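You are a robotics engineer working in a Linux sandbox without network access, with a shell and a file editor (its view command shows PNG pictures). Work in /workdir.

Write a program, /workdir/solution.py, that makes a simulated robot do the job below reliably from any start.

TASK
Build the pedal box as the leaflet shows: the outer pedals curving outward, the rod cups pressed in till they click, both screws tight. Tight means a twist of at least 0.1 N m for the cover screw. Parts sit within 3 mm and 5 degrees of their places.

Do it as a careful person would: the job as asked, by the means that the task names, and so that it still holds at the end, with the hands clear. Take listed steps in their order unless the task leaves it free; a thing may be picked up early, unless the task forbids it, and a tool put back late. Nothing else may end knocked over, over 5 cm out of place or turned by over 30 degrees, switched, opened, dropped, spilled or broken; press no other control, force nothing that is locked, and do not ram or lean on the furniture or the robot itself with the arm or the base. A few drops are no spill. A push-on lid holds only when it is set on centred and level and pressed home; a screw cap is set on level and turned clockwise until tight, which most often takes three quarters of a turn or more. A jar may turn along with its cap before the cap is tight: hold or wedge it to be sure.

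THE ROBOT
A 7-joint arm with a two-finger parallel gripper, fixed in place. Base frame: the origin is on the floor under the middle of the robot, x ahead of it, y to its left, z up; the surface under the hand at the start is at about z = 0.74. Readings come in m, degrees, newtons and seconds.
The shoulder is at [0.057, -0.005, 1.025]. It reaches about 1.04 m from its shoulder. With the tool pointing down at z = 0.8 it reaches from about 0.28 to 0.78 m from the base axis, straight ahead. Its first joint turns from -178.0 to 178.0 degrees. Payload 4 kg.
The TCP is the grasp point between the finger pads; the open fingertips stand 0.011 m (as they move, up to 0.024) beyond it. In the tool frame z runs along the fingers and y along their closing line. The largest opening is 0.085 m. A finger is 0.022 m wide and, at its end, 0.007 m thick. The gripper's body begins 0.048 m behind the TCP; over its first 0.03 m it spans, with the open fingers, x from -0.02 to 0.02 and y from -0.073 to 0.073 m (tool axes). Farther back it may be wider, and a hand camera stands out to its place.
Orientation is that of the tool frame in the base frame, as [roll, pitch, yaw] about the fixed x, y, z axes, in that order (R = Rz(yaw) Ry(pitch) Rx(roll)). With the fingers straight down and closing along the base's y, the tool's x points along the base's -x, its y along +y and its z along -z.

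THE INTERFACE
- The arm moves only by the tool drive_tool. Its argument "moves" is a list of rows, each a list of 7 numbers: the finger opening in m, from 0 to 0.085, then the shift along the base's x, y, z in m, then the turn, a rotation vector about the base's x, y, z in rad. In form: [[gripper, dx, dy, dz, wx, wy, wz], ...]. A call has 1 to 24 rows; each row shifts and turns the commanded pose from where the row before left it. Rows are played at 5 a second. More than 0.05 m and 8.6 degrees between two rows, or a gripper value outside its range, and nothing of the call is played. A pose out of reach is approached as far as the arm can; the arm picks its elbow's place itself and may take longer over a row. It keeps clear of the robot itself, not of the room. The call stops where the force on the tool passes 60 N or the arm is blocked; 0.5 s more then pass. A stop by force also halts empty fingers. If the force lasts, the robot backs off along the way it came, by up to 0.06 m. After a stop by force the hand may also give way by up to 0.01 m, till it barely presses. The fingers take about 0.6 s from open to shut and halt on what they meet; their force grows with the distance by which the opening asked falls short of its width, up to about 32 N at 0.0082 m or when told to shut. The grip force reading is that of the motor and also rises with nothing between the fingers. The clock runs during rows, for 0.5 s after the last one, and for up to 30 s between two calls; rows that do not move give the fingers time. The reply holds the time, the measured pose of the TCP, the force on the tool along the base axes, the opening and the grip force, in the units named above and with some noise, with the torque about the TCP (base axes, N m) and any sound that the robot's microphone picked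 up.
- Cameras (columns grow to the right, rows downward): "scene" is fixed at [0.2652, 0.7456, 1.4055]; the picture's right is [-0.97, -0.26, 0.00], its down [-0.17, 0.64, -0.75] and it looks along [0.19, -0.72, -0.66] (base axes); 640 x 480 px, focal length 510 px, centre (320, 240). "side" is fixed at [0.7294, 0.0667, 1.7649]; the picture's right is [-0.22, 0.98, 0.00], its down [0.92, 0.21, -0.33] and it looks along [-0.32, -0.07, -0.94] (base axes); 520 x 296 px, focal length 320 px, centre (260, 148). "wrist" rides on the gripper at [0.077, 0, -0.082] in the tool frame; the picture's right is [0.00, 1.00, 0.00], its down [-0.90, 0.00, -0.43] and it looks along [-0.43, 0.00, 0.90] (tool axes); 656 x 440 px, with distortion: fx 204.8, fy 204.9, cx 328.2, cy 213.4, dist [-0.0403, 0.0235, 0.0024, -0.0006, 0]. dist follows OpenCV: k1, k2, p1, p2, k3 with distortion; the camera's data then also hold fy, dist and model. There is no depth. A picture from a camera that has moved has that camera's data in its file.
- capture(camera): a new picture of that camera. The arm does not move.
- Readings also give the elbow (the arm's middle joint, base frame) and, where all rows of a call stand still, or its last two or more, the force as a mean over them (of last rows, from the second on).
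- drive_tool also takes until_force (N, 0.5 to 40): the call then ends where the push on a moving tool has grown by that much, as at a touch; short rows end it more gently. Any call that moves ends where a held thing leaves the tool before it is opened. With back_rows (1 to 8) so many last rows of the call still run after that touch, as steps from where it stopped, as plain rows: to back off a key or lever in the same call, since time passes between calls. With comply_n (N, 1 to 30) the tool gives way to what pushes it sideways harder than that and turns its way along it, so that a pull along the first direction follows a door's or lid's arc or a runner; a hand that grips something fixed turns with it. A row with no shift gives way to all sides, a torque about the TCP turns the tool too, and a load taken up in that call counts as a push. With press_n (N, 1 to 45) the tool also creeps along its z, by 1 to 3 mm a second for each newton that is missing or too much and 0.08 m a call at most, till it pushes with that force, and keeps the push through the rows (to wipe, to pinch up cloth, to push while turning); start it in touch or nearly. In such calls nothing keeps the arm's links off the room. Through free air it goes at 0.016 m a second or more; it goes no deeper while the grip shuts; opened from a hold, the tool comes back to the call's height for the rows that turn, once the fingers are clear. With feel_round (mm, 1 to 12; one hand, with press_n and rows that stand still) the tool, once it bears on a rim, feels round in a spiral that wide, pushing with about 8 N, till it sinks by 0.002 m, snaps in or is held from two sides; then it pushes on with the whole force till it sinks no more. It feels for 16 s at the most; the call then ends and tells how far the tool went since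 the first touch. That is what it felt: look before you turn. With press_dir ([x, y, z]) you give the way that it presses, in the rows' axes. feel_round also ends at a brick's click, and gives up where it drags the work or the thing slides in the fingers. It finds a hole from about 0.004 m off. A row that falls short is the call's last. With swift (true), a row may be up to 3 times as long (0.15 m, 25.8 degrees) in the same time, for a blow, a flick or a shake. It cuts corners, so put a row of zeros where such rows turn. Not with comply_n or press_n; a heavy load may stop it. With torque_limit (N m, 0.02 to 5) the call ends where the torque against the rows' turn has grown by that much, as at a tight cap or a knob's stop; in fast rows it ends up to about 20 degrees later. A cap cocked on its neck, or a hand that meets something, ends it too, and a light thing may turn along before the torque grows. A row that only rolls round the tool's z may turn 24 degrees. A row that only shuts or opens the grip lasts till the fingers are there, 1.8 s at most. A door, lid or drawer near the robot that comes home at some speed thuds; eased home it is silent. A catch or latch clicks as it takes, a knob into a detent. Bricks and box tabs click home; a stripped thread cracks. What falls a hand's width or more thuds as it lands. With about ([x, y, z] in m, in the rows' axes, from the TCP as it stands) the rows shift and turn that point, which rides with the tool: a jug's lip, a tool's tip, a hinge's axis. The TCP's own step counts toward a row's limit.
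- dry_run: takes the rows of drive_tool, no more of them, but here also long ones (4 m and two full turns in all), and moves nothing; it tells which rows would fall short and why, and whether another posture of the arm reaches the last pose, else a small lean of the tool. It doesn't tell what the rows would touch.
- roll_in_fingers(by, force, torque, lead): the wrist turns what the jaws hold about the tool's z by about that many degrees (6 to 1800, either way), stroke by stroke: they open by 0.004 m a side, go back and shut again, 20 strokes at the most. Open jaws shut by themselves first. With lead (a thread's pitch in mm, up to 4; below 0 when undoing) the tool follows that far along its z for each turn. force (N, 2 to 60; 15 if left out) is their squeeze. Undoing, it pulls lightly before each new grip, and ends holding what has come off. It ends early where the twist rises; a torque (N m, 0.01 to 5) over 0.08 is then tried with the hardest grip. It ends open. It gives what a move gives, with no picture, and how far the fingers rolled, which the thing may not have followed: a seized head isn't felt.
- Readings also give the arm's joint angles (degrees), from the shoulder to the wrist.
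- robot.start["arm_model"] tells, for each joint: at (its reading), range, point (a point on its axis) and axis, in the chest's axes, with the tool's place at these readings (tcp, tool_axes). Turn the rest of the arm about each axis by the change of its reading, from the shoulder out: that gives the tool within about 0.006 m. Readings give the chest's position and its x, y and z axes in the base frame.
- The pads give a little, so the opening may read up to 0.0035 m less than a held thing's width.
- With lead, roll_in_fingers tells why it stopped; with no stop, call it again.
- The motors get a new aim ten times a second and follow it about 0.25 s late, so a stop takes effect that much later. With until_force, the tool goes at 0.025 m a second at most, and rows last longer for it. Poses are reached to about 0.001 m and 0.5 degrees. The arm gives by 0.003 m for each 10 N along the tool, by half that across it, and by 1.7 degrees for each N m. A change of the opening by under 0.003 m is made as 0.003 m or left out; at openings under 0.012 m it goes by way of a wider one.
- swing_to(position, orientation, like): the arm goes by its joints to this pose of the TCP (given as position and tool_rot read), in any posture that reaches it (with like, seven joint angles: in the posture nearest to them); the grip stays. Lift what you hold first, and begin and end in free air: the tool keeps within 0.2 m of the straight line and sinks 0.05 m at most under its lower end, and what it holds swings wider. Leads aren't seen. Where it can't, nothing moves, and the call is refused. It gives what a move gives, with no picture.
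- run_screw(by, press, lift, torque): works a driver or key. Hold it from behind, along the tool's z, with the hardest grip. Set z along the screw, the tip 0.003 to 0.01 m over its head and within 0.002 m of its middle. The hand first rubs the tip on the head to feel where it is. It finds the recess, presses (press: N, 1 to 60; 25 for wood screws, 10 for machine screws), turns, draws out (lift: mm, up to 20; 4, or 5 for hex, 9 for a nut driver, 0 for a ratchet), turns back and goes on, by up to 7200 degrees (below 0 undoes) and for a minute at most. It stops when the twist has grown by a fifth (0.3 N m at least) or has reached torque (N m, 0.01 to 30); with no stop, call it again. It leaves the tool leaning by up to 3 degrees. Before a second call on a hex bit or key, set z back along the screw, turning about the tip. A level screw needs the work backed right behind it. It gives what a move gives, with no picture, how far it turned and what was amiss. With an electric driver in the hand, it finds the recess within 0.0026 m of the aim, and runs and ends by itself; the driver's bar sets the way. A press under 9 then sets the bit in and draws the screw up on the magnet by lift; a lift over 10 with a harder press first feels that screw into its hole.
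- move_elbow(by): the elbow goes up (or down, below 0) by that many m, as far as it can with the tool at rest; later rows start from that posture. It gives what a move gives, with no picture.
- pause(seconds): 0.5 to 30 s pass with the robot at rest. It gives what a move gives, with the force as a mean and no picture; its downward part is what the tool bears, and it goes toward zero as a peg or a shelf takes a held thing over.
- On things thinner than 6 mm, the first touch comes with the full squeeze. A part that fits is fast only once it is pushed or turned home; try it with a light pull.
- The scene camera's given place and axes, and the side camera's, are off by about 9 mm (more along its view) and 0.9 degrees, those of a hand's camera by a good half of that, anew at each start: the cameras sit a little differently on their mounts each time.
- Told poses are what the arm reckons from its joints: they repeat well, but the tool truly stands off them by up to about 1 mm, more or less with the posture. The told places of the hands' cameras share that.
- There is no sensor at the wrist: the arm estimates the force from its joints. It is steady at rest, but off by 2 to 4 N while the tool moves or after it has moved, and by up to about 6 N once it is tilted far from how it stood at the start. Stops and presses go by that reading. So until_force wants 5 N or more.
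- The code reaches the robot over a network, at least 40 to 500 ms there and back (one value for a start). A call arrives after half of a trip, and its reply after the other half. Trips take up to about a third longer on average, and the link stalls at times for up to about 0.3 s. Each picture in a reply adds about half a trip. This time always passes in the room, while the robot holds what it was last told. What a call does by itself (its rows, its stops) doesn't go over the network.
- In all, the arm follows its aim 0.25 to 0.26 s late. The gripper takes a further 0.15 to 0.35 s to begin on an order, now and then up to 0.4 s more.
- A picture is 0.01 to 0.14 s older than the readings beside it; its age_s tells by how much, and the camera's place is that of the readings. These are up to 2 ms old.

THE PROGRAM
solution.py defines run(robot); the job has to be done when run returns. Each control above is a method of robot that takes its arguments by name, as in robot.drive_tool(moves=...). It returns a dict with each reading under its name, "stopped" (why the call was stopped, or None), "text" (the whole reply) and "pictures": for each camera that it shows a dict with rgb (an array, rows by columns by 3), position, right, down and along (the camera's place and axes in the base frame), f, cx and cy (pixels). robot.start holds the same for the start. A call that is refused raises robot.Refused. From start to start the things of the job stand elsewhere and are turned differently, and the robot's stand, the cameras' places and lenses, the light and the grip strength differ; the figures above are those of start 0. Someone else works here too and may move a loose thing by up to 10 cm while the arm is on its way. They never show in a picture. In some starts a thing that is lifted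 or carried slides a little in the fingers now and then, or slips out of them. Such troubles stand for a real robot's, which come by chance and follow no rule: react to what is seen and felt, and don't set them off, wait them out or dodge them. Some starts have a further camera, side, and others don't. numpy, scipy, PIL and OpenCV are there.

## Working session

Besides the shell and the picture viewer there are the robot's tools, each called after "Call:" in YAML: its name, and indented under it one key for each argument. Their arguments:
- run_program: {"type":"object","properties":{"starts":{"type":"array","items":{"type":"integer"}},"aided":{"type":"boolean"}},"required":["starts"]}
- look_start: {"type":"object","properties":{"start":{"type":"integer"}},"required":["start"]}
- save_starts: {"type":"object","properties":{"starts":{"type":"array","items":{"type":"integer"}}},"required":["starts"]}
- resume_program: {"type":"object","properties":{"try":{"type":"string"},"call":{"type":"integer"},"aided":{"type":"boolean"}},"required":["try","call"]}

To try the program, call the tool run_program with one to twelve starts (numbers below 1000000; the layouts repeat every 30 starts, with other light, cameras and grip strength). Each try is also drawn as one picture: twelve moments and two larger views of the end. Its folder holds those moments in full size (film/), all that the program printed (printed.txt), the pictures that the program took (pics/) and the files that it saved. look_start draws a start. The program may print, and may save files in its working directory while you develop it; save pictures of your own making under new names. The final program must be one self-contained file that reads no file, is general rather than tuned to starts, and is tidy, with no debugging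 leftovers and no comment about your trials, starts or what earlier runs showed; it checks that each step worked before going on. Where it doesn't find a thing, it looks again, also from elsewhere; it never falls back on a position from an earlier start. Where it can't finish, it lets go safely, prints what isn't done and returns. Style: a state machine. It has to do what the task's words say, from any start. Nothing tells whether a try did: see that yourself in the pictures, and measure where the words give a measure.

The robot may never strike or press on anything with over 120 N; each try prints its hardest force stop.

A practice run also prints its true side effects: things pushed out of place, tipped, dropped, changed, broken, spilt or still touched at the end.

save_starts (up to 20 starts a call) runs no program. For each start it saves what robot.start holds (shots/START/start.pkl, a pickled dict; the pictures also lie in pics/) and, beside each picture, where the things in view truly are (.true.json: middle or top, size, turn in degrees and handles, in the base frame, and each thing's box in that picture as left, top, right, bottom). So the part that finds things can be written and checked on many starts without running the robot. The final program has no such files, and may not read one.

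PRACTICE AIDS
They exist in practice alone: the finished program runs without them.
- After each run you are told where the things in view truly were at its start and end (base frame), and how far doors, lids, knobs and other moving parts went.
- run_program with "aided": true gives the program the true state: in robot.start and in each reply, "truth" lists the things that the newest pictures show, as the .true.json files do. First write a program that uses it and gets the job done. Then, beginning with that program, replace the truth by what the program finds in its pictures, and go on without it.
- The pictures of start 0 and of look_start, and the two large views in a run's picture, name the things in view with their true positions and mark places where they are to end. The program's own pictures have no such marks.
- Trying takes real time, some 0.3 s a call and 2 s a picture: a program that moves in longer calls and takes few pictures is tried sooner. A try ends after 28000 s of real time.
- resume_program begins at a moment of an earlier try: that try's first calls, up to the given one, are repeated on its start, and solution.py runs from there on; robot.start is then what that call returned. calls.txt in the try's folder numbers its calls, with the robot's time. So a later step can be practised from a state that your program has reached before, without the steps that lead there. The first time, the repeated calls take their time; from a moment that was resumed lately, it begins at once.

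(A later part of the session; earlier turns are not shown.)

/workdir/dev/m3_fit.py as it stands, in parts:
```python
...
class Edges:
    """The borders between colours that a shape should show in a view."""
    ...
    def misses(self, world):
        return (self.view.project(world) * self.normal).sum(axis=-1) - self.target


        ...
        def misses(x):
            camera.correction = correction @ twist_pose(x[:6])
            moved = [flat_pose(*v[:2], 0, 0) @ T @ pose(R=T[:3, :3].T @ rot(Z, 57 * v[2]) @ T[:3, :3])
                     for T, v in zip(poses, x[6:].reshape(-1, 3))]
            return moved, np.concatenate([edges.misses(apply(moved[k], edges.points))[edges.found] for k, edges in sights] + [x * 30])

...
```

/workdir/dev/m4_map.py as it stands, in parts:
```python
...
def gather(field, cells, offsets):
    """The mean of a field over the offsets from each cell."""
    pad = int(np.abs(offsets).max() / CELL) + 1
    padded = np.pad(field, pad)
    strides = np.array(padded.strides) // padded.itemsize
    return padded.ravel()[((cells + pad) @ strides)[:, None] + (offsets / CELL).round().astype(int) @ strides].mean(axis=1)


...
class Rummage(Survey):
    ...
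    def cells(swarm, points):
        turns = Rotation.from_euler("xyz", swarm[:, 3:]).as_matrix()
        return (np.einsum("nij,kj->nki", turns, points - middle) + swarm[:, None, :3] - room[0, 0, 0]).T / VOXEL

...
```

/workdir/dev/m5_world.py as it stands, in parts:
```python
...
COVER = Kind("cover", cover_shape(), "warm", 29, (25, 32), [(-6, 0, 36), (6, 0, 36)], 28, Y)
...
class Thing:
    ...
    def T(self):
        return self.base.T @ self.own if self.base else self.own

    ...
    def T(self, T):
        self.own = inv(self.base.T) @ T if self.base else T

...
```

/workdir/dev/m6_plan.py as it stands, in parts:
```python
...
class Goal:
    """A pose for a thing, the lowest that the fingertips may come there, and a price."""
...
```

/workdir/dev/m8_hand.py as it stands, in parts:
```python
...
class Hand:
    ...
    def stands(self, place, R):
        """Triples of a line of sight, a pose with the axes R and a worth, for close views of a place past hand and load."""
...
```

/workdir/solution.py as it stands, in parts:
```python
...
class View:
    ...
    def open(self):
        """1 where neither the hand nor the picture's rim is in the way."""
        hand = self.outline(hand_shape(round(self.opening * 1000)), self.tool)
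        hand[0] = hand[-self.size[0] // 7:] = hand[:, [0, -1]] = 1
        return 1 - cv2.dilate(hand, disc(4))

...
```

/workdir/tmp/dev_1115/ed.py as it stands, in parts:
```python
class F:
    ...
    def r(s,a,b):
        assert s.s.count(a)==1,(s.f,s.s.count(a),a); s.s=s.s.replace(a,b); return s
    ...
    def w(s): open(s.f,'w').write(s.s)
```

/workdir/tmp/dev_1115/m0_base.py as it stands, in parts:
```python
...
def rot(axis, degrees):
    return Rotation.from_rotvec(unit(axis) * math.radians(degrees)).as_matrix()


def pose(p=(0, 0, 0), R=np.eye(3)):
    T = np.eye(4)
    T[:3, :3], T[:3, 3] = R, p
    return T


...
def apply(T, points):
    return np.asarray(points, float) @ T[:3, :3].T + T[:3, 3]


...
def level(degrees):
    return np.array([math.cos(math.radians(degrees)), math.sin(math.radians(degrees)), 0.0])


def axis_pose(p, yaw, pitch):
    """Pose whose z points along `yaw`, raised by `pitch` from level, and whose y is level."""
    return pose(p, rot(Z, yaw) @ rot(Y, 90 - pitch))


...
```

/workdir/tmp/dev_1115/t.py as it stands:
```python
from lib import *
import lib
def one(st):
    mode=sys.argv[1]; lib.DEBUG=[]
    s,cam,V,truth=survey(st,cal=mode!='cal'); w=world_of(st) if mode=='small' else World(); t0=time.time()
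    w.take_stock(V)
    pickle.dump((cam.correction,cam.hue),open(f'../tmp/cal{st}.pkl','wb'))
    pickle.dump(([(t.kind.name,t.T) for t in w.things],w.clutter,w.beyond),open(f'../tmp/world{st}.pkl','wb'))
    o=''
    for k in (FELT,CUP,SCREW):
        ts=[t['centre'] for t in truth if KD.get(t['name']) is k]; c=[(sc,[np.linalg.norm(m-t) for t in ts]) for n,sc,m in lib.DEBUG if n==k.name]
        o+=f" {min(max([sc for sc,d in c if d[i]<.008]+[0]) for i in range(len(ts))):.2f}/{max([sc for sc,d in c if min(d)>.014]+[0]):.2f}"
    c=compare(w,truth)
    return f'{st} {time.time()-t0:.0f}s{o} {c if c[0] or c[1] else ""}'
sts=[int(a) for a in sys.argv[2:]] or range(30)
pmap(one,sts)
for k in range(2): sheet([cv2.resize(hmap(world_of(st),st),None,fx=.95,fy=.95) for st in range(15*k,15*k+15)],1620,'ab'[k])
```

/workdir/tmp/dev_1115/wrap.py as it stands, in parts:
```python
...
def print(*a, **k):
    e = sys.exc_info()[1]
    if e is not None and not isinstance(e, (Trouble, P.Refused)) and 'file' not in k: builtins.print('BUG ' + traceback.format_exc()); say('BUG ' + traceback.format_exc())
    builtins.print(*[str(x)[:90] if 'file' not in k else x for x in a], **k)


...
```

```bash
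cd /workdir/dev && cat m5_world.py
```

```text
# ---------------------------------------------------------------- the things and where they are

class Kind:
    """A sort of thing. The pads close along `across`, or across the z axis of a round thing, on two of its `contacts`,
    and then read within `reading`; in its seat they stay over its `floor` (all in mm). It lies on a table at `rest`."""

    def __init__(self, name, shape, family, width=0, reading=(0, 0), contacts=(), floor=-999, across=None,
                 rest=np.eye(4), leans=(0,), rolls=(0,)):
        self.name, self.shape, self.family = name, shape, family
        self.width, self.reading, self.contacts, self.floor = (np.array(v) / 1000 for v in (width, reading, contacts, floor))
        self.across, self.rest, self.leans, self.rolls = across, rest, leans, rolls
        self.round = across is None


def on_axis(*heights):
    return [(0, 0, z) for z in heights]


LEANS = (0, -10, 10, -20, 20, -35, 35, -45, 45, -55)
ROLLS = (0, -6, 6, -12, 12, -17, 17)
BOX = Kind("box", box_shape(), "green", across=X)
BLOCK = Kind("parts block", Shape(block((-105, 105), (-18, 18), (0.5, 22), "wood")), "warm", across=Y)
COVER = Kind("cover", cover_shape(), "warm", 29, (25, 32), [(-6, 0, 36), (6, 0, 36)], 28, Y)
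PEDALS = [Kind(name, pedal_shape(bend), "warm", 18, (15, 20.5), [(0, y, 8) for y in (-45, -33)], 2.5, X, rolls=ROLLS[:5])
          for name, bend in (("soft pedal", -1), ("middle pedal", 0), ("sustain pedal", 1))]
DRIVER = Kind("screwdriver", driver_shape(), "green", 34, (28, 37), on_axis(148, 160),
              rest=axis_pose((0, 0, 0.0066), 0, 3.2), leans=(-56, -52, -46, -25, 0, 20), rolls=(0, -10, 10, -18, 18, -26, 26))
FELT = Kind("felt", Shape(lathe(((0, 11), (18, 11)), "red")), "red", 22, (13, 23.5), on_axis(14, 16), 10.5,
            rest=axis_pose((0, 0, 0), 0, 90), leans=LEANS)
CUP = Kind("rod cup", cup_shape(), "black", 18, (9, 20), on_axis(1.5, 4, 6.5, 9, 11.5, 14), 1.0,
           rest=axis_pose((0, 0, 0.009), 0, 0), leans=LEANS, rolls=ROLLS)
SCREW = Kind("screw", screw_shape(), "steel", 10.5, (8, 12), on_axis(1.2, 1.4), -9,
             rest=axis_pose((0, 0, 0.0052), 0, 8), leans=LEANS, rolls=ROLLS[:3])
LARGE = [BOX, COVER, BLOCK, DRIVER, *PEDALS]
PARTS = [FELT, CUP, SCREW, COVER, *PEDALS]
COUNTS = {**dict.fromkeys(LARGE, 1), FELT: 3, CUP: 3, SCREW: 2}
LEAST_SCORE = 0.33
FELT_LYING, FELT_FLIPPED = axis_pose((0, 0, 0.011), 0, 0), pose((0, 0, 0.018), rot(X, 180))
# The pitches at which small things come to rest, and the range of heights of their middles.
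LOOSE_POSES = {FELT: ((90, 0), (0.007, 0.013)), CUP: (range(-90, 91, 30), (0.007, 0.026)), SCREW: ((8, -90, 90), (0.003, 0.014))}
PERCHED_POSES = {**LOOSE_POSES, FELT: LOOSE_POSES[CUP]}

FELT_SEATS = [pose((x / 1000, -0.025, 0.010)) for x in LANES]
PEDAL_SEATS = [pose((x / 1000, 0.0175, 0.028)) for x in LANES]
CUP_SEAT = pose((0, 0.0587, 0.0148))
COVER_SEAT = pose((0, 0, 0.056))
SCREW_SEATS = [pose((x, 0, 0.015)) for x in (-0.116, 0.116)]


class Thing:
    """One thing. Once it is built in, it rides on its `base` at the `seat`. One that has fallen onto other things
    has the height of its `perch` over the table."""

    def __init__(self, kind, T, perch=0):
        self.kind, self.shape, self.perch = kind, kind.shape, perch
        self.base, self.seat, self.own = None, None, T
        self.run_down = self.tight = False

    @property
    def T(self):
        return self.base.T @ self.own if self.base else self.own

    @T.setter
    def T(self, T):
        self.own = inv(self.base.T) @ T if self.base else T

    @property
    def middle(self):
        return apply(self.T, self.shape.middle)

    @property
    def slack(self):
        return TUMBLED if self.perch else FLAT

    def build_in(self, base, seat, T):
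        self.base, self.seat, self.perch = base, seat, 0
        self.T = T


class World:
    """What is on the bench."""

    def __init__(self):
        self.things, self.doubted, self.grasps, self.letdowns, self.homes = [], [], [], [], {}
        self.clutter, self.beyond = np.zeros((1, 1), np.float32), None

    def all(self, *kinds):
        return [thing for thing in self.things if thing.kind in kinds]

    def one(self, kind):
        if not self.all(kind):
            raise Trouble(f"the {kind.name} is not to be seen")
        return self.all(kind)[0]

    def loose(self, *kinds):
        return [thing for thing in self.all(*kinds) if not thing.base]

    def seated(self, base, seat):
        return next((thing for thing in self.things if thing.base is base and thing.seat is seat), None)

    def missing(self):
        return [kind.name for kind in COUNTS if self.wanted(kind)]

    def scene(self, *without, near=None):
        return [(thing.shape, thing.T) for thing in self.things if thing not in without
                and (near is None or np.linalg.norm(thing.middle - near.middle) < thing.shape.radius + near.shape.radius + 0.06)]

    def footprint(self, margin, *without):
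        return cv2.dilate(relief(self.scene(*without), CELL), disc(margin)) > 0

    def within(self, cells, *kinds):
        """The loose things of some kinds that reach into a set of cells."""
        return [thing for thing in self.loose(*kinds) if relief([(thing.shape, thing.T)], CELL)[cells].any()]

    def around(self, thing, margin, *kinds):
        """The other loose things of some kinds that come within so many cells of a thing."""
        cells = cv2.dilate(relief([(thing.shape, thing.T)], CELL), disc(margin)) > 0
        return [other for other in self.within(cells, *kinds) if other is not thing]

    def riders(self, thing, *without):
        """What is built into a thing, or into those."""
        direct = [other for other in self.things if other.base is thing and other not in without]
        return direct + [rider for other in direct for rider in self.riders(other, *without)]

    def doubt(self, thing):
        """Count a part as loose again. It goes back to its seat if the next survey finds it nowhere else."""
        self.doubted.append((thing, thing.base, thing.seat, thing.own))
        thing.build_in(None, None, thing.T)
        thing.perch, thing.run_down = thing.T[2, 3] - TABLE, False

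    def match(self, thing, views, T, slack=FLAT, without=(), reaches=(6, 3, 2)):
        """The pose near T at which a thing and its riders fit the views, and how well."""
        riders = self.riders(thing, *without)
        return fit(views, thing.shape, T, slack, self.scene(thing, *riders, *without, near=Thing(thing.kind, T)),
                   thing.base.T[:3, :3] if thing.base else np.eye(3), reaches,
                   [(rider.shape, inv(thing.T) @ rider.T) for rider in riders if rider.kind in LARGE])

    def refit(self, thing, views, slack=FLAT, least=0.4, without=()):
        """Correct a thing's pose by the views, if they show it there."""
        T, support = self.match(thing, views, thing.T, slack, without)
        if (support or 0) < least - 0.12 * (thing.kind in (BOX, BLOCK)):
            return False
        thing.T = T
        return True

    def find_large(self, views, least):
        """Keep the large things that are where they were, and search for the others."""
        survey = Survey(views)
        for thing in self.loose(*LARGE):
            if not self.refit(thing, nearest(views, thing.T, 8), thing.slack, least + 0.04):
                if thing.kind is BOX:
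                    self.follow_box(survey)
                else:
                    self.things.remove(thing)
        for kinds in ([BOX], [COVER], [BLOCK], [DRIVER], PEDALS):
            self.admit([pair for kind in kinds if self.wanted(kind) for pair in self.search(survey, Thing(kind, np.eye(4)))],
                       least - 0.15 * (kinds[0] in (BOX, BLOCK)))

    def search(self, survey, thing, anchor=None):
        """Pairs of a support and a Thing, for the places where a large thing, or its rider `anchor`, may be."""
        anchor, found = anchor or thing, []
        offset = inv(thing.T) @ anchor.T
        taken = self.footprint(2, thing, *self.riders(thing))
        for T in survey.flat_guesses(anchor.shape, thing.kind.rest @ offset, anchor.kind.family, taken, 5):
            T, support = self.match(thing, nearest(survey.views, T, 8), T @ inv(offset), reaches=(8, 4, 2))
            found.append((support or 0, Thing(thing.kind, T)))
        return found

    def find_tumbled(self, views, kinds):
        """Search for the large things of some kinds that have fallen onto or against other things."""
        found = []
        for kind in filter(self.wanted, kinds):
            for T in tumbled_guesses(views, self.scene(), kind):
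                for reaches in ((8, 5, 3), (5, 3, 2)):
                    T, support = self.match(Thing(kind, T), nearest(views, T, 8), T, TUMBLED, reaches=reaches)
                found.append((support or 0, Thing(kind, T, max(T[2, 3] - TABLE, 1e-4))))
        self.admit(found, 0.58)

    def follow_box(self, survey):
        """Find the box again, with all that is built into it."""
        box = self.one(BOX)
        found = [pair for anchor in (box, *self.riders(box)) if anchor.kind in LARGE for pair in self.search(survey, box, anchor)]
        if found:
            box.T = max(found, key=lambda pair: pair[0])[1].T

    def explain(self, survey, kind, place, *hints, without=(), perch=0):
        """The Thing of a small kind that best explains what is seen near a place, with a score for it."""
        pitches, heights = (PERCHED_POSES if perch else LOOSE_POSES)[kind]
        guesses, fill = survey.round_guesses(kind.shape, kind.family, place, pitches, np.add(heights, perch))
        views, tumbles = nearest(survey.views, guesses[0], 6), len(pitches) > 3
        others, found = self.scene(*without, near=Thing(kind, guesses[0])), [(0, guesses[0])]
        for T in [*hints, *guesses[:5 if kind is SCREW else 9]] if fill > 0.3 else ():
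            start, slack = (T, TUMBLED) if tumbles else (resting(kind, T, perch), FLAT)
            T, support = fit(views, kind.shape, start, slack, others, reaches=(3, 2, 2))
            found.append(((support or 0) * fill * (1.3 if kind is FELT and abs(T[2, 2]) > 0.9 else 1), T))
        score, T = max(found, key=lambda pair: pair[0])
        if kind is FELT and T[2, 2] < 0:
            T = T @ FELT_FLIPPED
        for pitch in (0, -90, 90) if tumbles and score else ():
            R = axis_pose((0, 0, 0), heading(T[:3, 2]), pitch)[:3, :3]
            rest = resting(kind, pose(apply(T, kind.shape.middle) - R @ kind.shape.middle, R), perch)
            if np.linalg.norm((rest - T) @ [*kind.shape.middle, 1]) < 0.003 and rest[:3, 2] @ T[:3, 2] > 0.98:
                T = fit(views, kind.shape, rest, FLAT, others, reaches=(3, 2))[0]
        return score * (1.22 if perch else 1), Thing(kind, T, perch)

    def confirm(self, thing, views):
        """Correct a loose thing's pose by close views; tells whether it is there."""
        if thing.kind in LARGE:
            return self.refit(thing, views, thing.slack)
        if thing.perch:
            survey = Rummage(views, self.scene(thing, near=thing), thing.kind.family)
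        else:
            survey = Survey(views, self.scene(thing, *self.loose(*PEDALS), near=thing))
        score, found = self.explain(survey, thing.kind, thing.middle[:2], thing.T, without=[thing], perch=thing.perch)
        if score > LEAST_SCORE:
            thing.T = found.T
        return score > LEAST_SCORE or bool(thing.perch) and self.refit(thing, views, SETTLED, 0.45)

    def toppled(self, screw, views):
        """Whether a screw that should be in its hole rather lies on the cover."""
        survey, perch = Rummage(views, self.scene(screw, near=screw), SCREW.family), (screw.base.T @ screw.seat)[2, 3] - TABLE
        score, found = self.explain(survey, SCREW, screw.middle[:2], without=[screw], perch=perch)
        return score > LEAST_SCORE and abs(found.T[2, 2]) < 0.9

    def wanted(self, kind):
        return COUNTS[kind] - len(self.all(kind))

    def admit(self, found, least=LEAST_SCORE):
        """Add the best of some pairs of a score and a Thing."""
        for score, thing in sorted(found, key=lambda pair: -pair[0]):
            if DEBUG is not None: DEBUG.append((thing.kind.name, score, thing.middle))
            alike, apart = (PEDALS, 0.014 if thing.perch else 0.03) if thing.kind in PEDALS else ([thing.kind], 0.012)
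            if score > least and self.wanted(thing.kind) and all(
                    np.linalg.norm(thing.middle - other.middle) > apart for other in self.all(*alike)):
                self.things.append(thing)

    def trust(self, thing):
        """How far a sighting counts: less at a place where one has come to nothing before."""
        return 0.7 ** sum(math.dist(place, thing.middle) < 0.02 for place in self.letdowns)

    def find_small(self, survey, kind, taken):
        """Search for the loose things of a small kind, on the table first."""
        found = []
        for layers in ((0,), (2,), ()) if kind is SCREW else ((1, 2), ()):
            if self.wanted(kind):
                fields = [survey.layer(k, kind.family) * ~(taken | self.beyond) for k in layers]
                found += ([self.explain(survey, kind, place) for place in spots(fields, self.wanted(kind) + 5)]
                          if layers else self.find_perched(survey.views, kind))
                self.admit([(score * self.trust(thing), thing) for score, thing in found])
        self.admit([(score * self.trust(thing), thing) for score, thing in found if score > LEAST_SCORE], 0)

    def find_perched(self, views, kind):
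        """Pairs of a score and a Thing, for the places where a small thing may have fallen onto or into others."""
        survey, radius = Rummage(views, self.scene(), kind.family), kind.width / 2.2
        perches = cv2.dilate(relief(self.scene(), CELL), disc(round(radius / CELL / 2)))
        field, near, places = np.zeros_like(perches), cv2.dilate(perches, disc(6)) > 0, []
        for height in (radius, 0.022) if kind is SCREW else (radius,):
            field[near] = survey.shares(bench_grid(CELL, TABLE + height)[near] + np.outer(perches[near], Z), kind.family)[0]
            places += list(spots([field.clip(0, 1)], self.wanted(kind) + 6))
        return [self.explain(survey, kind, place, perch=perches[tuple(((place - CORNER) / CELL).round().astype(int))] + 1e-4)
                for place in places]

    def take_stock(self, views):
        """Find all that is loose anew, and the clutter."""
        if not views[0].camera.tuned:
            tune_camera(views)
        self.things = [thing for thing in self.things if thing.base or thing.kind in LARGE]
        self.find_large(views, 0.5)
        for kinds in ([COVER], [DRIVER], PEDALS):
            self.find_tumbled(views, kinds)
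        survey = Survey(views, self.scene(*self.loose(*PEDALS)))
        self.beyond = survey.beyond()
        for kind in (FELT, CUP):
            self.find_small(survey, kind, self.footprint(1, *self.all(*PEDALS)))
        survey = Survey(views, self.scene())
        cluttered = survey.clutter(self.footprint(2), self.beyond)
        self.clutter = survey.heights(cluttered)
        self.find_small(survey, SCREW, self.footprint(2) | ndimage.binary_dilation(cluttered, disc(2)))
        while self.doubted:
            thing, base, seat, own = self.doubted.pop()
            if self.wanted(thing.kind):
                thing.build_in(base, seat, base.T @ own)
                self.things.append(thing)


DEBUG = None


def tune_camera(views):
    """Learn how the camera sees the table's colour, and how it sits on its mount: first roughly, so that the views
    agree best on where the brass and wood lie, then by the borders of the large parts."""
    camera, survey = views[0].camera, Survey(views)
    colours = np.concatenate([view.bench_colours() for view in views])
    camera.hue = densest(np.log(colours / colours[:, 1:2]), 0.02)
    points = bench_grid(CELL, TABLE + 0.01)
    points = points[cv2.dilate(survey.shares(points, "warm")[0], disc(6)) > 0.7][::3]

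    def blur(shift):
        camera.correction = pose(shift)
        shares = survey.shares(points, "warm")[0]
        return -(shares ** 3).sum() / shares.sum()

    blur(optimize.minimize(blur, np.zeros(3), method="Nelder-Mead",
                           options={"initial_simplex": 0.006 * np.eye(4)[:, 1:], "xatol": 0.0005, "fatol": 1}).x)
    for least in (0.25, 0.35, 0.45):
        rough = World()
        rough.find_large(views, least)
        calibrate(camera, views, [(thing.shape, thing.T) for thing in (rough.one(BOX), *rough.all(COVER, *PEDALS))])
    camera.tuned = True


def resting(kind, T, perch=0):
    """A round thing's pose, set down so that it just touches the table or its perch."""
    return shifted(T, (TABLE + perch - apply(T, kind.shape.corners)[:, 2].min()) * Z)
```

```bash
cd /workdir/dev && cat m6_plan.py
```

```text
# ---------------------------------------------------------------- planning

MARGINS = (0, 2, 4, 8, 14)
CRAMPING = (math.inf, 14, 5, 2, 0.6, 0)
CRUISE = 0.075
FLATTEST = -0.55
TIP_GAP = 0.0007
RELEASE = 0.005
GAPS = ((0.005, 0), (0.0025, 1.5))
SLANT_PRICE, REPEAT_PRICE = 7, 4
NOTCH, QUARTER, LONGEST_STROKE = 10, 9, 11
OVERHANG = 15
OVER_BOX = pose((0, 0, 0.14))


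@lru_cache(maxsize=None)
def hand_points(opening_mm):
    return hand_shape(opening_mm).cloud(lambda p: 0.0025 if p[2] > -0.02 else 0.005 if p[2] > -0.09 else 0.014)


class Room:
    """Heights of the clutter and of a scene, widened by each of the MARGINS (mm)."""

    def __init__(self, scene, clutter):
        heights = relief(scene, 0.001)
        heights = np.maximum(heights, cv2.resize(clutter, heights.shape[::-1], interpolation=cv2.INTER_NEAREST))
        widened = [cv2.dilate(heights, disc(margin)) for margin in MARGINS]
        self.levels = np.stack([h + (h > 0) * np.float32(margin / 3000) for h, margin in zip(widened, MARGINS)], axis=-1)

    def gaps(self, points):
        """How far points are above what lies under them, for each margin."""
        cells = np.clip(((points[..., :2] - CORNER) * 1000 + 0.5).astype(int), 0, np.array(self.levels.shape[:2]) - 1)
        return points[..., 2:] - TABLE - self.levels[cells[..., 0], cells[..., 1]]

    def rise(self, points):
        """How far points have to rise to travel freely."""
        return max(TABLE + CRUISE - points[:, 2].min(), 0.012 - self.gaps(points)[:, -1].min())

    def cramping(self, T, opening):
        """A price for how near the hand comes to anything; its body has to keep farther off than its fingers."""
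        points = hand_points(round(opening * 1000))
        gaps, fingers = self.gaps(apply(T, points)), points[:, 2] > -0.06
        clear = (gaps[fingers].min(axis=0) > 0).sum(), (gaps[~fingers].min(axis=0) > 0.004).sum()
        return CRAMPING[max(0, min(clear[0], clear[1] - (clear[1] < len(MARGINS))))]

    def above(self, T, points):
        """The pose straight over T from which the tool's `points` travel freely."""
        return shifted(T, max(0, self.rise(apply(T, points))) * Z)


@dataclass
class Goal:
    """A pose for a thing, the lowest that the fingertips may come there, and a price."""
    T: np.ndarray
    floor: float
    price: float = 0


@dataclass
class Grip:
    """Tool axes to close on a thing with, its pose and width in the pads, the points they should cover, and a price."""
    R: np.ndarray
    held: np.ndarray
    width: float
    contacts: np.ndarray
    price: float


@dataclass
class Move:
    """A way to carry a thing: the tool's pose and opening to take it, its pose in the tool, and where it goes."""
    thing: Thing
    grip: Grip
    grasp: np.ndarray
    opening: float
    hold: np.ndarray
    goal: np.ndarray
    goals: list
    taking: float
    cost: float

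    @property
    def reading(self):
        """The range of openings at which the fingers hold the thing."""
        return self.thing.kind.reading if self.grip.width == self.thing.kind.width else (0.003, self.grip.width + 0.002)


def seat_goals(kind, T):
    """The poses in which a thing fills the seat T."""
    return [Goal(T @ pose(R=rot(Z, yaw)), T[2, 3] + kind.floor) for yaw in range(0, 360, 15 if kind.round else 180 if kind is COVER else 360)]


def lying_goals(T, price=0):
    """A pose on the table, and its twin for a round thing that lies on its other side."""
    return [Goal(T @ pose(R=rot(Z, spin)), TABLE + TIP_GAP / 2, price) for spin in (0, 180)]


def feet_zone(box, margin):
    """The cells under the feet of the fitted pedals."""
    local = apply(inv(box.T), bench_grid(CELL, TABLE))
    return (np.abs(local[..., 0]) < 0.1 + margin) & (local[..., 1] < 0) & (local[..., 1] > -0.15 - margin)


class Planner:
    """Finds ways to take one thing and to set it down."""

    def __init__(self, world, arm, thing):
        self.world, self.arm, self.thing, self.kind = world, arm, thing, thing.kind
        self.room = Room(world.scene(thing), world.clutter)

    def strain(self, T, *openings):
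        """A price for having the hand at T."""
        posture = T[2, 2] < FLATTEST and self.arm.posture(shifted(T, CRUISE * Z), T)
        return posture[0] + max(self.room.cramping(T, opening) for opening in openings) if posture else math.inf

    def square_grips(self, T):
        """Grips that close squarely on the thing at T."""
        kind, rolls, across = self.kind, self.kind.rolls, 0 * X
        if not kind.round:
            across = T[:3, :3] @ kind.across
            yaws = heading(across) + np.array([-90, 90])
        elif abs(T[2, 2]) > 0.9:
            yaws, rolls = range(0, 360, 15), [0]
        else:
            yaws = heading(T[:3, 2]) + np.array([0, 180])
        for roll, yaw in itertools.product(rolls, yaws):
            tilt = rot(level(yaw), roll + math.degrees(math.asin(across[2])) * np.sign(across @ level(yaw + 90)))
            held = self.squared(T, tilt @ level(yaw + 90))
            for lean in kind.leans:
                yield Grip(tilt @ hand_axes(yaw, lean), held, kind.width, apply(held, kind.contacts), abs(roll) / 2)

    def slanted_grips(self, T):
        """Grips from any other side on a small lying thing, which may turn in them; they only serve to shift it."""
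        held, shape = self.squared(T, level(heading(T[:3, 2]) + 90)), self.kind.shape
        body, corners = apply(held, shape.solids[0].corners), apply(held, shape.corners)
        play = 0.001 + 0.3 * self.kind.width * abs(T[2, 2])
        if self.kind is FELT:
            held = axis_pose(apply(held, shape.middle), heading(T[:3, 2]), 0) @ pose(-shape.middle)
        for yaw in heading(T[:3, 2]) + np.setdiff1d(np.arange(15, 360, 15), [180]):
            closing = level(yaw + 90)
            contacts = np.array([body[reach > reach.max() - play].mean(axis=0) for reach in (body @ closing, -body @ closing)])
            width = 2 * np.abs((corners - contacts.mean(axis=0)) @ closing).max()
            for lean in self.kind.leans:
                yield Grip(hand_axes(yaw, lean), held, width, contacts, SLANT_PRICE + 200 * (width - self.kind.width))

    def squared(self, T, closing):
        """The thing's pose once pads that close along `closing` have lined it up."""
        if self.kind.round:
            x = unit(np.cross(closing, T[:3, 2]))
            R = np.array([x, closing, np.cross(x, closing)]).T
        else:
            across = T[:3, :3] @ self.kind.across
            R = Rotation.from_rotvec(np.cross(across, closing * np.sign(across @ closing))).as_matrix() @ T[:3, :3]
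        middle = self.kind.contacts.mean(axis=0)
        return pose(apply(T, middle) - R @ middle, R)

    def seat_pads(self, grip, opening, goal):
        """Where the TCP should be for the pads to cover two of the contacts best; and a price."""
        R, tip, middle = grip.R, fingertip(self.kind.width), grip.contacts.mean(axis=0)
        x, z = (v.ravel() for v in np.meshgrid(np.arange(-0.014, 0.0141, 0.001), np.arange(tip - 0.02, tip + 0.003, 0.0005)))
        places, local = middle - np.outer(x, R[:, 0]) - np.outer(z, R[:, 2]), (grip.contacts - middle) @ R
        depth = np.sort(np.minimum(0.011 - np.abs(local[:, :1] + x), tip - z - local[:, 2:]), axis=0)[-2]
        tips = np.array([(u, side * (opening / 2 + v), tip) for u in (-0.011, 0, 0.011) for v in (0, 0.0075) for side in (-1, 1)]) @ R.T
        up = (goal.T @ inv(grip.held))[2]
        fair = (depth > 0.0012) & (places[:, 2] + tips[:, 2].min() > TABLE + TIP_GAP)
        fair &= places @ up[:3] + up[3] + (tips @ up[:3]).min() > goal.floor
        if not fair.any():
            return middle, math.inf
        price = (np.maximum(0, 0.006 - depth) ** 2 * 1.2e5 + np.abs(x) * 20 + (tip - z) * 10)[fair]
        clear = (self.room.gaps(places[fair] + tips[:, None]) > TIP_GAP).all(axis=0).sum(axis=1)
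        k = np.argmin(price + np.array(CRAMPING)[clear])
        return places[fair][k], price[k] if clear[k] else math.inf

    def repeats(self, grip):
        """How often much the same grip has been tried at this place."""
        return sum((T[:3, :3] * grip.R).sum() > 2.6 and math.dist(T[:3, 3], grip.contacts[0]) < 0.03 for T in self.world.grasps)

    def best(self, T, goals, ends=None):
        """The cheapest Move from T to one of the goals, or None. A dict of `ends` is shared by quick searches, which
        try plain grips only."""
        if not goals:
            return None
        quick, best, least = ends is not None, None, math.inf
        ends, ups, grips = ends if quick else {}, np.array([goal.T[2, :3] for goal in goals]), self.square_grips(T)
        if self.kind is FELT and abs(T[2, 2]) < 0.9:
            grips = itertools.chain(grips, self.square_grips(T @ FELT_FLIPPED))
        if self.kind not in LARGE and abs(T[2, 2]) < 0.9 and abs(ups[0, 2]) < 0.9:
            grips = itertools.chain(grips, self.slanted_grips(T))
        for grip, (gap, fee) in itertools.product(grips, GAPS):
            price = grip.price + fee + REPEAT_PRICE * max(0, self.repeats(grip) - 1)
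            opening, slopes = grip.width + 2 * gap, ups @ grip.held[:3, :3].T @ grip.R[:, 2]
            if price >= least or quick and price or slopes.min() > FLATTEST:
                continue
            place, shallow = self.seat_pads(grip, opening, goals[slopes.argmin()])
            grasp, taking = pose(place, grip.R), price + shallow
            if taking >= least or (taking := taking + self.strain(grasp, opening, self.kind.width)) >= least:
                continue
            hold = inv(grasp) @ grip.held
            key = (hold.round(3) + 0).tobytes()
            if key not in ends:
                ends[key] = self.end(hold, grip.width, goals)
            placing, goal = ends[key]
            if taking + placing < least:
                least = taking + placing
                best = Move(self.thing, grip, grasp, opening, hold, goal, goals, taking, least)
        return best

    def end(self, hold, width, goals):
        """The cheapest of the goals' poses for a thing that is held so, with its price."""
        least, choice = math.inf, None
        for goal in sorted(goals, key=lambda goal: goal.price):
            tool = goal.T @ inv(hold)
            price = goal.price + 3 * max(0, tool[2, 2] + 0.95) + 10 * max(0, tool[2, 2] + 0.8) * (tool[2, 0] < 0)
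            if price < least and (price := price + self.strain(tool, width + RELEASE, self.kind.width)) < least:
                least, choice = price, goal.T
        if self.kind is DRIVER and choice is not None and choice[2, 2] > 0.9:
            least += sum(self.strokes(screw.T[:3, 3], hold)[1] for screw in self.world.all(SCREW))
        return least, choice

    def strokes(self, tip, hold):
        """Two clockwise turns of the upright driver, each as its first axes, the posture there and its degrees; and a
        price. The arm makes them with joints to spare, and between them they pass every angle of a cross recess."""
        kinematics, turns = self.arm.kinematics, [rot(Z, -yaw) for yaw in range(0, 360, NOTCH)]
        q = np.zeros((len(turns), 3, 7))
        for row, R in zip(q, turns):
            tool = pose(tip, R) @ inv(hold)
            postures = kinematics.postures(tool, np.radians([-12, 0, 12]))
            if postures is not None and self.room.cramping(tool, self.kind.width) < CRAMPING[2]:
                row[:] = postures
        spare, q = np.minimum(kinematics.spare(q), q[..., 5] - 22).min(axis=1), q[:, 1]
        spare = np.minimum(spare, np.roll(spare, -1)) * (np.abs(q - np.roll(q, -1, axis=0)).max(axis=1) < 40)
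        runs = []
        for k in range(len(turns)):
            ahead = np.roll(spare, -k)[:LONGEST_STROKE]
            length = int(np.cumprod(ahead > 6).sum())
            runs.append((length + ahead[:length].min(initial=30) / 40, {(k + i) % QUARTER for i in range(length)},
                         (turns[k], q[k], length * NOTCH)))
        first = max(runs, key=lambda run: run[0])
        second = max(runs, key=lambda run: run[0] + 10 * len(run[1] - first[1]))
        return [first[2], second[2]], (LONGEST_STROKE + 1 - first[0]) / 2 + 8 * (QUARTER - len(first[1] | second[1]))

    def dragging(self):
        """The poses between which the shut fingertips, pressed on top of the thing, slide it toward free room; or None."""
        world, thing = self.world, self.thing
        cloud, spot = apply(thing.T, thing.shape.cloud(lambda _: 0.004)), apply(thing.T, self.kind.contacts.mean(axis=0))
        spot[2] = cloud[np.linalg.norm((cloud - spot)[:, :2], axis=1) < 0.011, 2].max()
        higher = relief(world.scene(thing), CELL) > cloud[:, 2].min() - TABLE + 0.008
        space = ndimage.distance_transform_edt(~(higher | (world.clutter > 0) | world.beyond)) * CELL

        def blocked(shift):
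            return max((self.room.gaps(cloud + share * shift)[:, 0] < -0.003).sum() for share in (0.25, 0.5, 0.75, 1))

        def room_at(shift):
            return sample(space, (spot + shift - (*CORNER, 0))[None, 1::-1] / CELL)[0]

        shifts = [length * level(yaw) for length in (0.012, 0.02, 0.035, 0.05) for yaw in range(0, 360, 20)]
        for ahead, shift in itertools.product((0, 0.005, 0.008), sorted(shifts, key=room_at, reverse=True)):
            if room_at(shift) > room_at(0 * Z) and blocked(shift) <= blocked(0 * Z):
                starts = [pose(spot + ahead * unit(shift) - R @ (-0.008 * np.sign(round(R[2, 0], 2)), 0, fingertip(0)), R)
                          for R in (hand_axes(yaw, lean) for lean in (0, -12, 12, -25, 25) for yaw in range(0, 360, 15))]
                prices = [self.strain(T, 0) + self.strain(shifted(T, shift), 0) + 10 * abs(T[2, 0]) for T in starts]
                if min(prices) < math.inf:
                    return starts[np.argmin(prices)], shifted(starts[np.argmin(prices)], shift)
        return None

    def parking(self):
        """The cheapest Move to a free place. A felt that cannot be stood up from where it lies is laid elsewhere."""
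        move = self.best(self.thing.T, self.sites(self.kind.rest))
        return self.best(self.thing.T, self.sites(FELT_LYING)) if self.kind is FELT and not move else move

    def sites(self, rest):
        """Goals at `rest` on the bare table, clear of the pedals' feet, from which the thing can go on to its seat."""
        world, kind = self.world, self.kind
        small = kind not in LARGE
        beyond = ndimage.binary_erosion(world.beyond, disc(OVERHANG), border_value=1) if kind is COVER else world.beyond
        taken = world.footprint(0, self.thing) | (world.clutter > 0) | beyond | feet_zone(world.one(BOX), 0.01 * small)
        rim = int(2 * kind.shape.radius / CELL) + 4
        space = ndimage.distance_transform_edt(np.pad(~taken, rim)) * CELL
        outline = apply(rest, kind.shape.cloud(lambda _: 0.012))[:, :2]
        outline = np.unique((outline / 0.008).round(), axis=0) * 0.008
        cells = np.argwhere(~taken[::4, ::4]) * 4
        places = CORNER + cells * CELL
        penalty = 0.03 * np.linalg.norm(places - self.thing.T[:2, 3], axis=1) + 0.3 * np.maximum(0, np.linalg.norm(places, axis=1) - 0.7)
        goals = []
        for yaw in range(0, 360, 20 if small else 10):
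            offsets = (outline @ rot(Z, yaw)[:2, :2].T / CELL).round().astype(int) + rim
            gaps = space[cells[:, :1] + offsets[:, 0], cells[:, 1:] + offsets[:, 1]].min(axis=1)
            scores = np.where(gaps > 0.007, np.minimum(gaps, 0.04 if small else 0.025) - penalty, -np.inf)
            for _ in range(4):
                k = scores.argmax()
                if np.isfinite(scores[k]):
                    goals.append(lying_goals(flat_pose(*places[k], yaw) @ rest, 100 * (0.04 - scores[k]))[0])
                    scores[np.linalg.norm(places - places[k], axis=1) < 0.07] = -np.inf
        if rest[2, 2] > 0.9:
            return goals
        seats, ends = seat_goals(kind, world.one(BOX).T @ OVER_BOX), {}
        if kind is FELT:
            seats = [Goal(seat.T, TABLE) for seat in seats]
        return [turned for goal in goals if (onward := self.best(goal.T, seats, ends))
                for turned in lying_goals(goal.T, goal.price + onward.cost)]
```

```bash
cd /workdir && awk '{ if (length($0)>132) print FNR": "$0 }' solution.py; grep -n -B6 "^def tune_camera" solution.py; cat > /tmp/unused.py <<'E'
import ast,re,collections
src=open('/workdir/solution.py').read()
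t=ast.parse(src)
names=collections.Counter(re.findall(r'[A-Za-z_]\w*',src))
for n in ast.walk(t):
    if isinstance(n,(ast.FunctionDef,ast.ClassDef)) and names[n.name]<2: print('unused',n.name)
    if isinstance(n,ast.Name) and isinstance(n.ctx,ast.Store) and names[n.id]<2 and n.id!='_': print('unused var',n.id,n.lineno)
    if isinstance(n,ast.alias) and names[(n.asname or n.name)]<2: print('unused import',n.name)
E
python /tmp/unused.py
```

```text
392:     foot = [(-83, 9.4, 0), (-100, 10.7, 1), (-120, 14.9, 4.1), (-140, 18.9, 8.4), (-152, 19.3, 11.5), (-160, 15, 13.5), (-166, 7, 15)]
439:         solids += [plate(11, side, ((face, tip), (face + 7.5, tip), (face + 13.5, tip - 7), (face + 13.5, tip - 38), (face, tip - 38))),
557:                   if len((edges := Edges(view, shape, poses[k], [(s, T) for (s, _), T in zip(scene, poses) if s is not shape])).points)]
566:             return moved, np.concatenate([edges.misses(apply(moved[k], edges.points))[edges.found] for k, edges in sights] + [x * 30])
697:         turns = [axis_pose((0, 0, 0), yaw, pitch)[:3, :3] for pitch in pitches for yaw in range(0, 360 if abs(pitch) < 90 else 1, 15)]
724:             if len(cells) > 30 and (np.ptp(cells, axis=0).max() > 18 or cells[:, 1].min() == 0) and apart[tuple(cells.T)].max() > 16:
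750:             (1, edge + 0.006 * X), (-1, edge - 0.002 * X), (0.3, np.r_[edge[:3], edge[-3:]] + 0.008 * X), (-0.3, ends))) for yaw in yaws])
1225:     return [Goal(T @ pose(R=rot(Z, yaw)), T[2, 3] + kind.floor) for yaw in range(0, 360, 15 if kind.round else 180 if kind is COVER else 360)]
1298:         tips = np.array([(u, side * (opening / 2 + v), tip) for u in (-0.011, 0, 0.011) for v in (0, 0.0075) for side in (-1, 1)]) @ R.T
1418:         penalty = 0.03 * np.linalg.norm(places - self.thing.T[:2, 3], axis=1) + 0.3 * np.maximum(0, np.linalg.norm(places, axis=1) - 0.7)
1558: PROBES = [0 * X] + [0.0013 * level(a) for a in (0, 180, 90, 270)] + [0.0023 * level(a) for a in (45, 225, 135, 315, 0, 180, 90, 270)]
1654:             chosen.append(max(stands, key=lambda stand: stand[2] * min([0.6] + [np.linalg.norm(stand[0] - other[0]) for other in chosen])))
1102-            thing, base, seat, own = self.doubted.pop()
1103-            if self.wanted(thing.kind):
1104-                thing.build_in(base, seat, base.T @ own)
1105-                self.things.append(thing)
1106-
1107-
1108:def tune_camera(views):
```

```bash
cd /workdir && for r in 390,394 436,442 554,568 695,699 722,726 746,752; do sed -n ${r}p solution.py; echo ...; done
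```

```text
        return [(bend * shift + s * (half - inset), y, z) for s in (-1, 1) for inset, z in ((2, 0.5), (0, 3.5), (0, 10), (3, 14))]

    foot = [(-83, 9.4, 0), (-100, 10.7, 1), (-120, 14.9, 4.1), (-140, 18.9, 8.4), (-152, 19.3, 11.5), (-160, 15, 13.5), (-166, 7, 15)]
    pin = lathe(((-21, 3), (21, 3)), "steel").corners * 1000
    return Shape(block((-9.1, 9.1), (-83, 42.7), (0.5, 13.2), "gold"), block((-13.3, 13.3), (42.7, 73.2), (0.5, 13.5), "gold"),
...
              lathe(((-310, 47), (-150, 47)), "black"), block((-55, -31), (-16, 16), (-122, -86), "black"),
              block((65, 100), (-14, 14), (-118, -86), "black"), block((37, 84), (-45, 45), (-172, -148), "black")]
    for side in (-1, 1):
        solids += [plate(11, side, ((face, tip), (face + 7.5, tip), (face + 13.5, tip - 7), (face + 13.5, tip - 38), (face, tip - 38))),
                   plate(14, side, ((face + 2, tip - 38), (face + 13.5, tip - 36), (face + 32, tip - 47), (elbow, -75),
                                    (elbow - 10, -85), (30, -80))),
                   plate(19.5, side, ((face + 1, tip - 46), (face + 13, tip - 46), (22, -64), (6, -60)))]
...
    poses = [T for _, T in scene]
    for reach in (6, 4, 3, 2):
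        sights = [(k, edges) for k, (shape, _) in enumerate(scene) for view in views
                  if len((edges := Edges(view, shape, poses[k], [(s, T) for (s, _), T in zip(scene, poses) if s is not shape])).points)]
        for k, edges in sights:
            edges.search(poses[k], reach)
        correction = camera.correction

        def misses(x):
            camera.correction = correction @ twist_pose(x[:6])
            moved = [flat_pose(*v[:2], 0, 0) @ T @ pose(R=T[:3, :3].T @ rot(Z, 57 * v[2]) @ T[:3, :3])
                     for T, v in zip(poses, x[6:].reshape(-1, 3))]
            return moved, np.concatenate([edges.misses(apply(moved[k], edges.points))[edges.found] for k, edges in sights] + [x * 30])

        best = optimize.least_squares(lambda x: misses(x)[1], np.zeros(6 + 3 * len(scene)), loss="cauchy",
...
        cells = np.argwhere((np.linalg.norm(room[..., :2] - place, axis=-1) < 0.012)
                            & (room[..., 2] > TABLE + heights[0]) & (room[..., 2] < TABLE + heights[1]))
        turns = [axis_pose((0, 0, 0), yaw, pitch)[:3, :3] for pitch in pitches for yaw in range(0, 360 if abs(pitch) < 90 else 1, 15)]
        scores = np.array([gather(field, cells, inner @ R.T) - gather(field, cells, outer @ R.T) for R in turns])
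        guesses = []
...
        for k, window in enumerate(ndimage.find_objects(labels), 1):
            cells = np.argwhere((labels[window] == k) & (apart[window] > 6)) + (window[0].start, window[1].start)
            if len(cells) > 30 and (np.ptp(cells, axis=0).max() > 18 or cells[:, 1].min() == 0) and apart[tuple(cells.T)].max() > 16:
                cv2.fillConvexPoly(clutter, cv2.convexHull(cells[:, ::-1]), 1)
        return clutter > 0
...
        edge = np.c_[np.zeros(60), np.linspace(0.006 - half, half - 0.006, 60), np.zeros(60)]
        ends = np.array([(0.008, side * (half + off), 0) for side in (-1, 1) for off in (0.008, 0.014, 0.02)])
        covered, yaws = (~self.bare).astype(np.float32), np.arange(-25, 25.1, 0.5)
        scores = np.array([sum(weight * gather(covered, cells, points @ rot(Z, yaw)[:2].T) for weight, points in (
            (1, edge + 0.006 * X), (-1, edge - 0.002 * X), (0.3, np.r_[edge[:3], edge[-3:]] + 0.008 * X), (-0.3, ends))) for yaw in yaws])
        i, j = np.unravel_index(scores.argmax(), scores.shape)
        return flat_pose(*(CORNER + cells[j] * CELL), yaws[i]) if scores.max() > 0.8 else None
...
```

```bash
cd /workdir/dev && cat > /tmp/e.py <<'E'
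import sys
sys.path.insert(0,'/workdir/dev')
from ed import F
F('m2_shapes.py').r('''    foot = [(-83, 9.4, 0), (-100, 10.7, 1), (-120, 14.9, 4.1), (-140, 18.9, 8.4), (-152, 19.3, 11.5), (-160, 15, 13.5), (-166, 7, 15)]
''','''    foot = [(-83, 9.4, 0), (-100, 10.7, 1), (-120, 14.9, 4.1), (-140, 18.9, 8.4), (-152, 19.3, 11.5), (-160, 15, 13.5),
            (-166, 7, 15)]
''').r('''(face + 13.5, tip - 7), (face + 13.5, tip - 38), (face, tip - 38))),
''','''(face + 13.5, tip - 7), (face + 13.5, tip - 38),
                                    (face, tip - 38))),
''').w()
F('m3_fit.py').r('''        sights = [(k, edges) for k, (shape, _) in enumerate(scene) for view in views
                  if len((edges := Edges(view, shape, poses[k], [(s, T) for (s, _), T in zip(scene, poses) if s is not shape])).points)]
''','''        placed = [(shape, T) for (shape, _), T in zip(scene, poses)]
        sights = [(k, edges) for k, (shape, T) in enumerate(placed) for view in views
                  if len((edges := Edges(view, shape, T, placed[:k] + placed[k + 1:])).points)]
''').r('''            return moved, np.concatenate([edges.misses(apply(moved[k], edges.points))[edges.found] for k, edges in sights] + [x * 30])
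''','''            errors = [edges.misses(apply(moved[k], edges.points))[edges.found] for k, edges in sights]
            return moved, np.concatenate(errors + [x * 30])
''').w()
F('m4_map.py').r('''        turns = [axis_pose((0, 0, 0), yaw, pitch)[:3, :3] for pitch in pitches for yaw in range(0, 360 if abs(pitch) < 90 else 1, 15)]
''','''        turns = [axis_pose((0, 0, 0), yaw, pitch)[:3, :3]
                 for pitch in pitches for yaw in range(0, 360 if abs(pitch) < 90 else 1, 15)]
''').r('''            if len(cells) > 30 and (np.ptp(cells, axis=0).max() > 18 or cells[:, 1].min() == 0) and apart[tuple(cells.T)].max() > 16:
''','''            large = len(cells) > 30 and (np.ptp(cells, axis=0).max() > 18 or cells[:, 1].min() == 0)
            if large and apart[tuple(cells.T)].max() > 16:
''').r('''        scores = np.array([sum(weight * gather(covered, cells, points @ rot(Z, yaw)[:2].T) for weight, points in (
            (1, edge + 0.006 * X), (-1, edge - 0.002 * X), (0.3, np.r_[edge[:3], edge[-3:]] + 0.008 * X), (-0.3, ends))) for yaw in yaws])
''','''        strips = (1, edge + 0.006 * X), (-1, edge - 0.002 * X), (0.3, np.r_[edge[:3], edge[-3:]] + 0.008 * X), (-0.3, ends)
        scores = np.array([sum(weight * gather(covered, cells, points @ rot(Z, yaw)[:2].T) for weight, points in strips)
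                           for yaw in yaws])
''').w()
F('m6_plan.py').r('''    return [Goal(T @ pose(R=rot(Z, yaw)), T[2, 3] + kind.floor) for yaw in range(0, 360, 15 if kind.round else 180 if kind is COVER else 360)]
''','''    step = 15 if kind.round else 180 if kind is COVER else 360
    return [Goal(T @ pose(R=rot(Z, yaw)), T[2, 3] + kind.floor) for yaw in range(0, 360, step)]
''').r('''        tips = np.array([(u, side * (opening / 2 + v), tip) for u in (-0.011, 0, 0.011) for v in (0, 0.0075) for side in (-1, 1)]) @ R.T
''','''        tips = np.array([(u, side * (opening / 2 + v), tip)
                         for u in (-0.011, 0, 0.011) for v in (0, 0.0075) for side in (-1, 1)]) @ R.T
''').r('''        penalty = 0.03 * np.linalg.norm(places - self.thing.T[:2, 3], axis=1) + 0.3 * np.maximum(0, np.linalg.norm(places, axis=1) - 0.7)
''','''        penalty = (0.03 * np.linalg.norm(places - self.thing.T[:2, 3], axis=1)
                   + 0.3 * np.maximum(0, np.linalg.norm(places, axis=1) - 0.7))
''').w()
F('m8_hand.py').r('''PROBES = [0 * X] + [0.0013 * level(a) for a in (0, 180, 90, 270)] + [0.0023 * level(a) for a in (45, 225, 135, 315, 0, 180, 90, 270)]
''','''PROBES = [0 * X, *(0.0013 * level(yaw) for yaw in (0, 180, 90, 270)),
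          *(0.0023 * level(yaw) for yaw in (45, 225, 135, 315, 0, 180, 90, 270))]
''').r('''            chosen.append(max(stands, key=lambda stand: stand[2] * min([0.6] + [np.linalg.norm(stand[0] - other[0]) for other in chosen])))
''','''            worths = [worth * min([0.6] + [np.linalg.norm(ray - other[0]) for other in chosen]) for ray, _, worth in stands]
            chosen.append(stands[np.argmax(worths)])
''').w()
E
python /tmp/e.py && sed -n '/^def calibrate/,$p' m3_fit.py && (time python t.py small) 2>&1 | tail -15
```

```text
def calibrate(camera, views, scene):
    """Find the error of the camera's mount, along with the places of shapes that are known to rest on the table."""
    poses = [T for _, T in scene]
    for reach in (6, 4, 3, 2):
        placed = [(shape, T) for (shape, _), T in zip(scene, poses)]
        sights = [(k, edges) for k, (shape, T) in enumerate(placed) for view in views
                  if len((edges := Edges(view, shape, T, placed[:k] + placed[k + 1:])).points)]
        for k, edges in sights:
            edges.search(poses[k], reach)
        correction = camera.correction

        def misses(x):
            camera.correction = correction @ twist_pose(x[:6])
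            moved = [flat_pose(*v[:2], 0, 0) @ T @ pose(R=T[:3, :3].T @ rot(Z, 57 * v[2]) @ T[:3, :3])
                     for T, v in zip(poses, x[6:].reshape(-1, 3))]
            errors = [edges.misses(apply(moved[k], edges.points))[edges.found] for k, edges in sights]
            return moved, np.concatenate(errors + [x * 30])

        best = optimize.least_squares(lambda x: misses(x)[1], np.zeros(6 + 3 * len(scene)), loss="cauchy",
                                      f_scale=reach / 5, x_scale=0.001, max_nfev=8)
        poses = misses(best.x)[0]


def nearest(views, T, count):
    """The views that show a place largest."""
    place = T[:3, 3]
    showing = [view for view in views if sample(view.open, view.project(place[None]))[0]]
    return sorted(showing, key=lambda view: np.linalg.norm(view.eye - place))[:count]
19 8s 0.75/0.17 0.67/0.24 0.43/0.17 
20 8s 0.71/0.19 0.52/0.25 0.53/0.20 
21 7s 0.79/0.19 0.64/0.25 0.47/0.08 
22 8s 0.72/0.14 0.52/0.23 0.61/0.13 
23 7s 0.64/0.15 0.44/0.19 0.59/0.19 
24 8s 0.67/0.16 0.71/0.25 0.47/0.17 
25 8s 0.63/0.19 0.58/0.11 0.68/0.10 
26 9s 0.67/0.22 0.69/0.30 0.47/0.22 
27 8s 0.64/0.18 0.53/0.24 0.66/0.00 
28 9s 0.76/0.12 0.57/0.18 0.57/0.33 
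29 7s 0.79/0.18 0.50/0.23 0.60/0.07 

real	2m0.608s
user	3m54.383s
sys	0m1.581s
```

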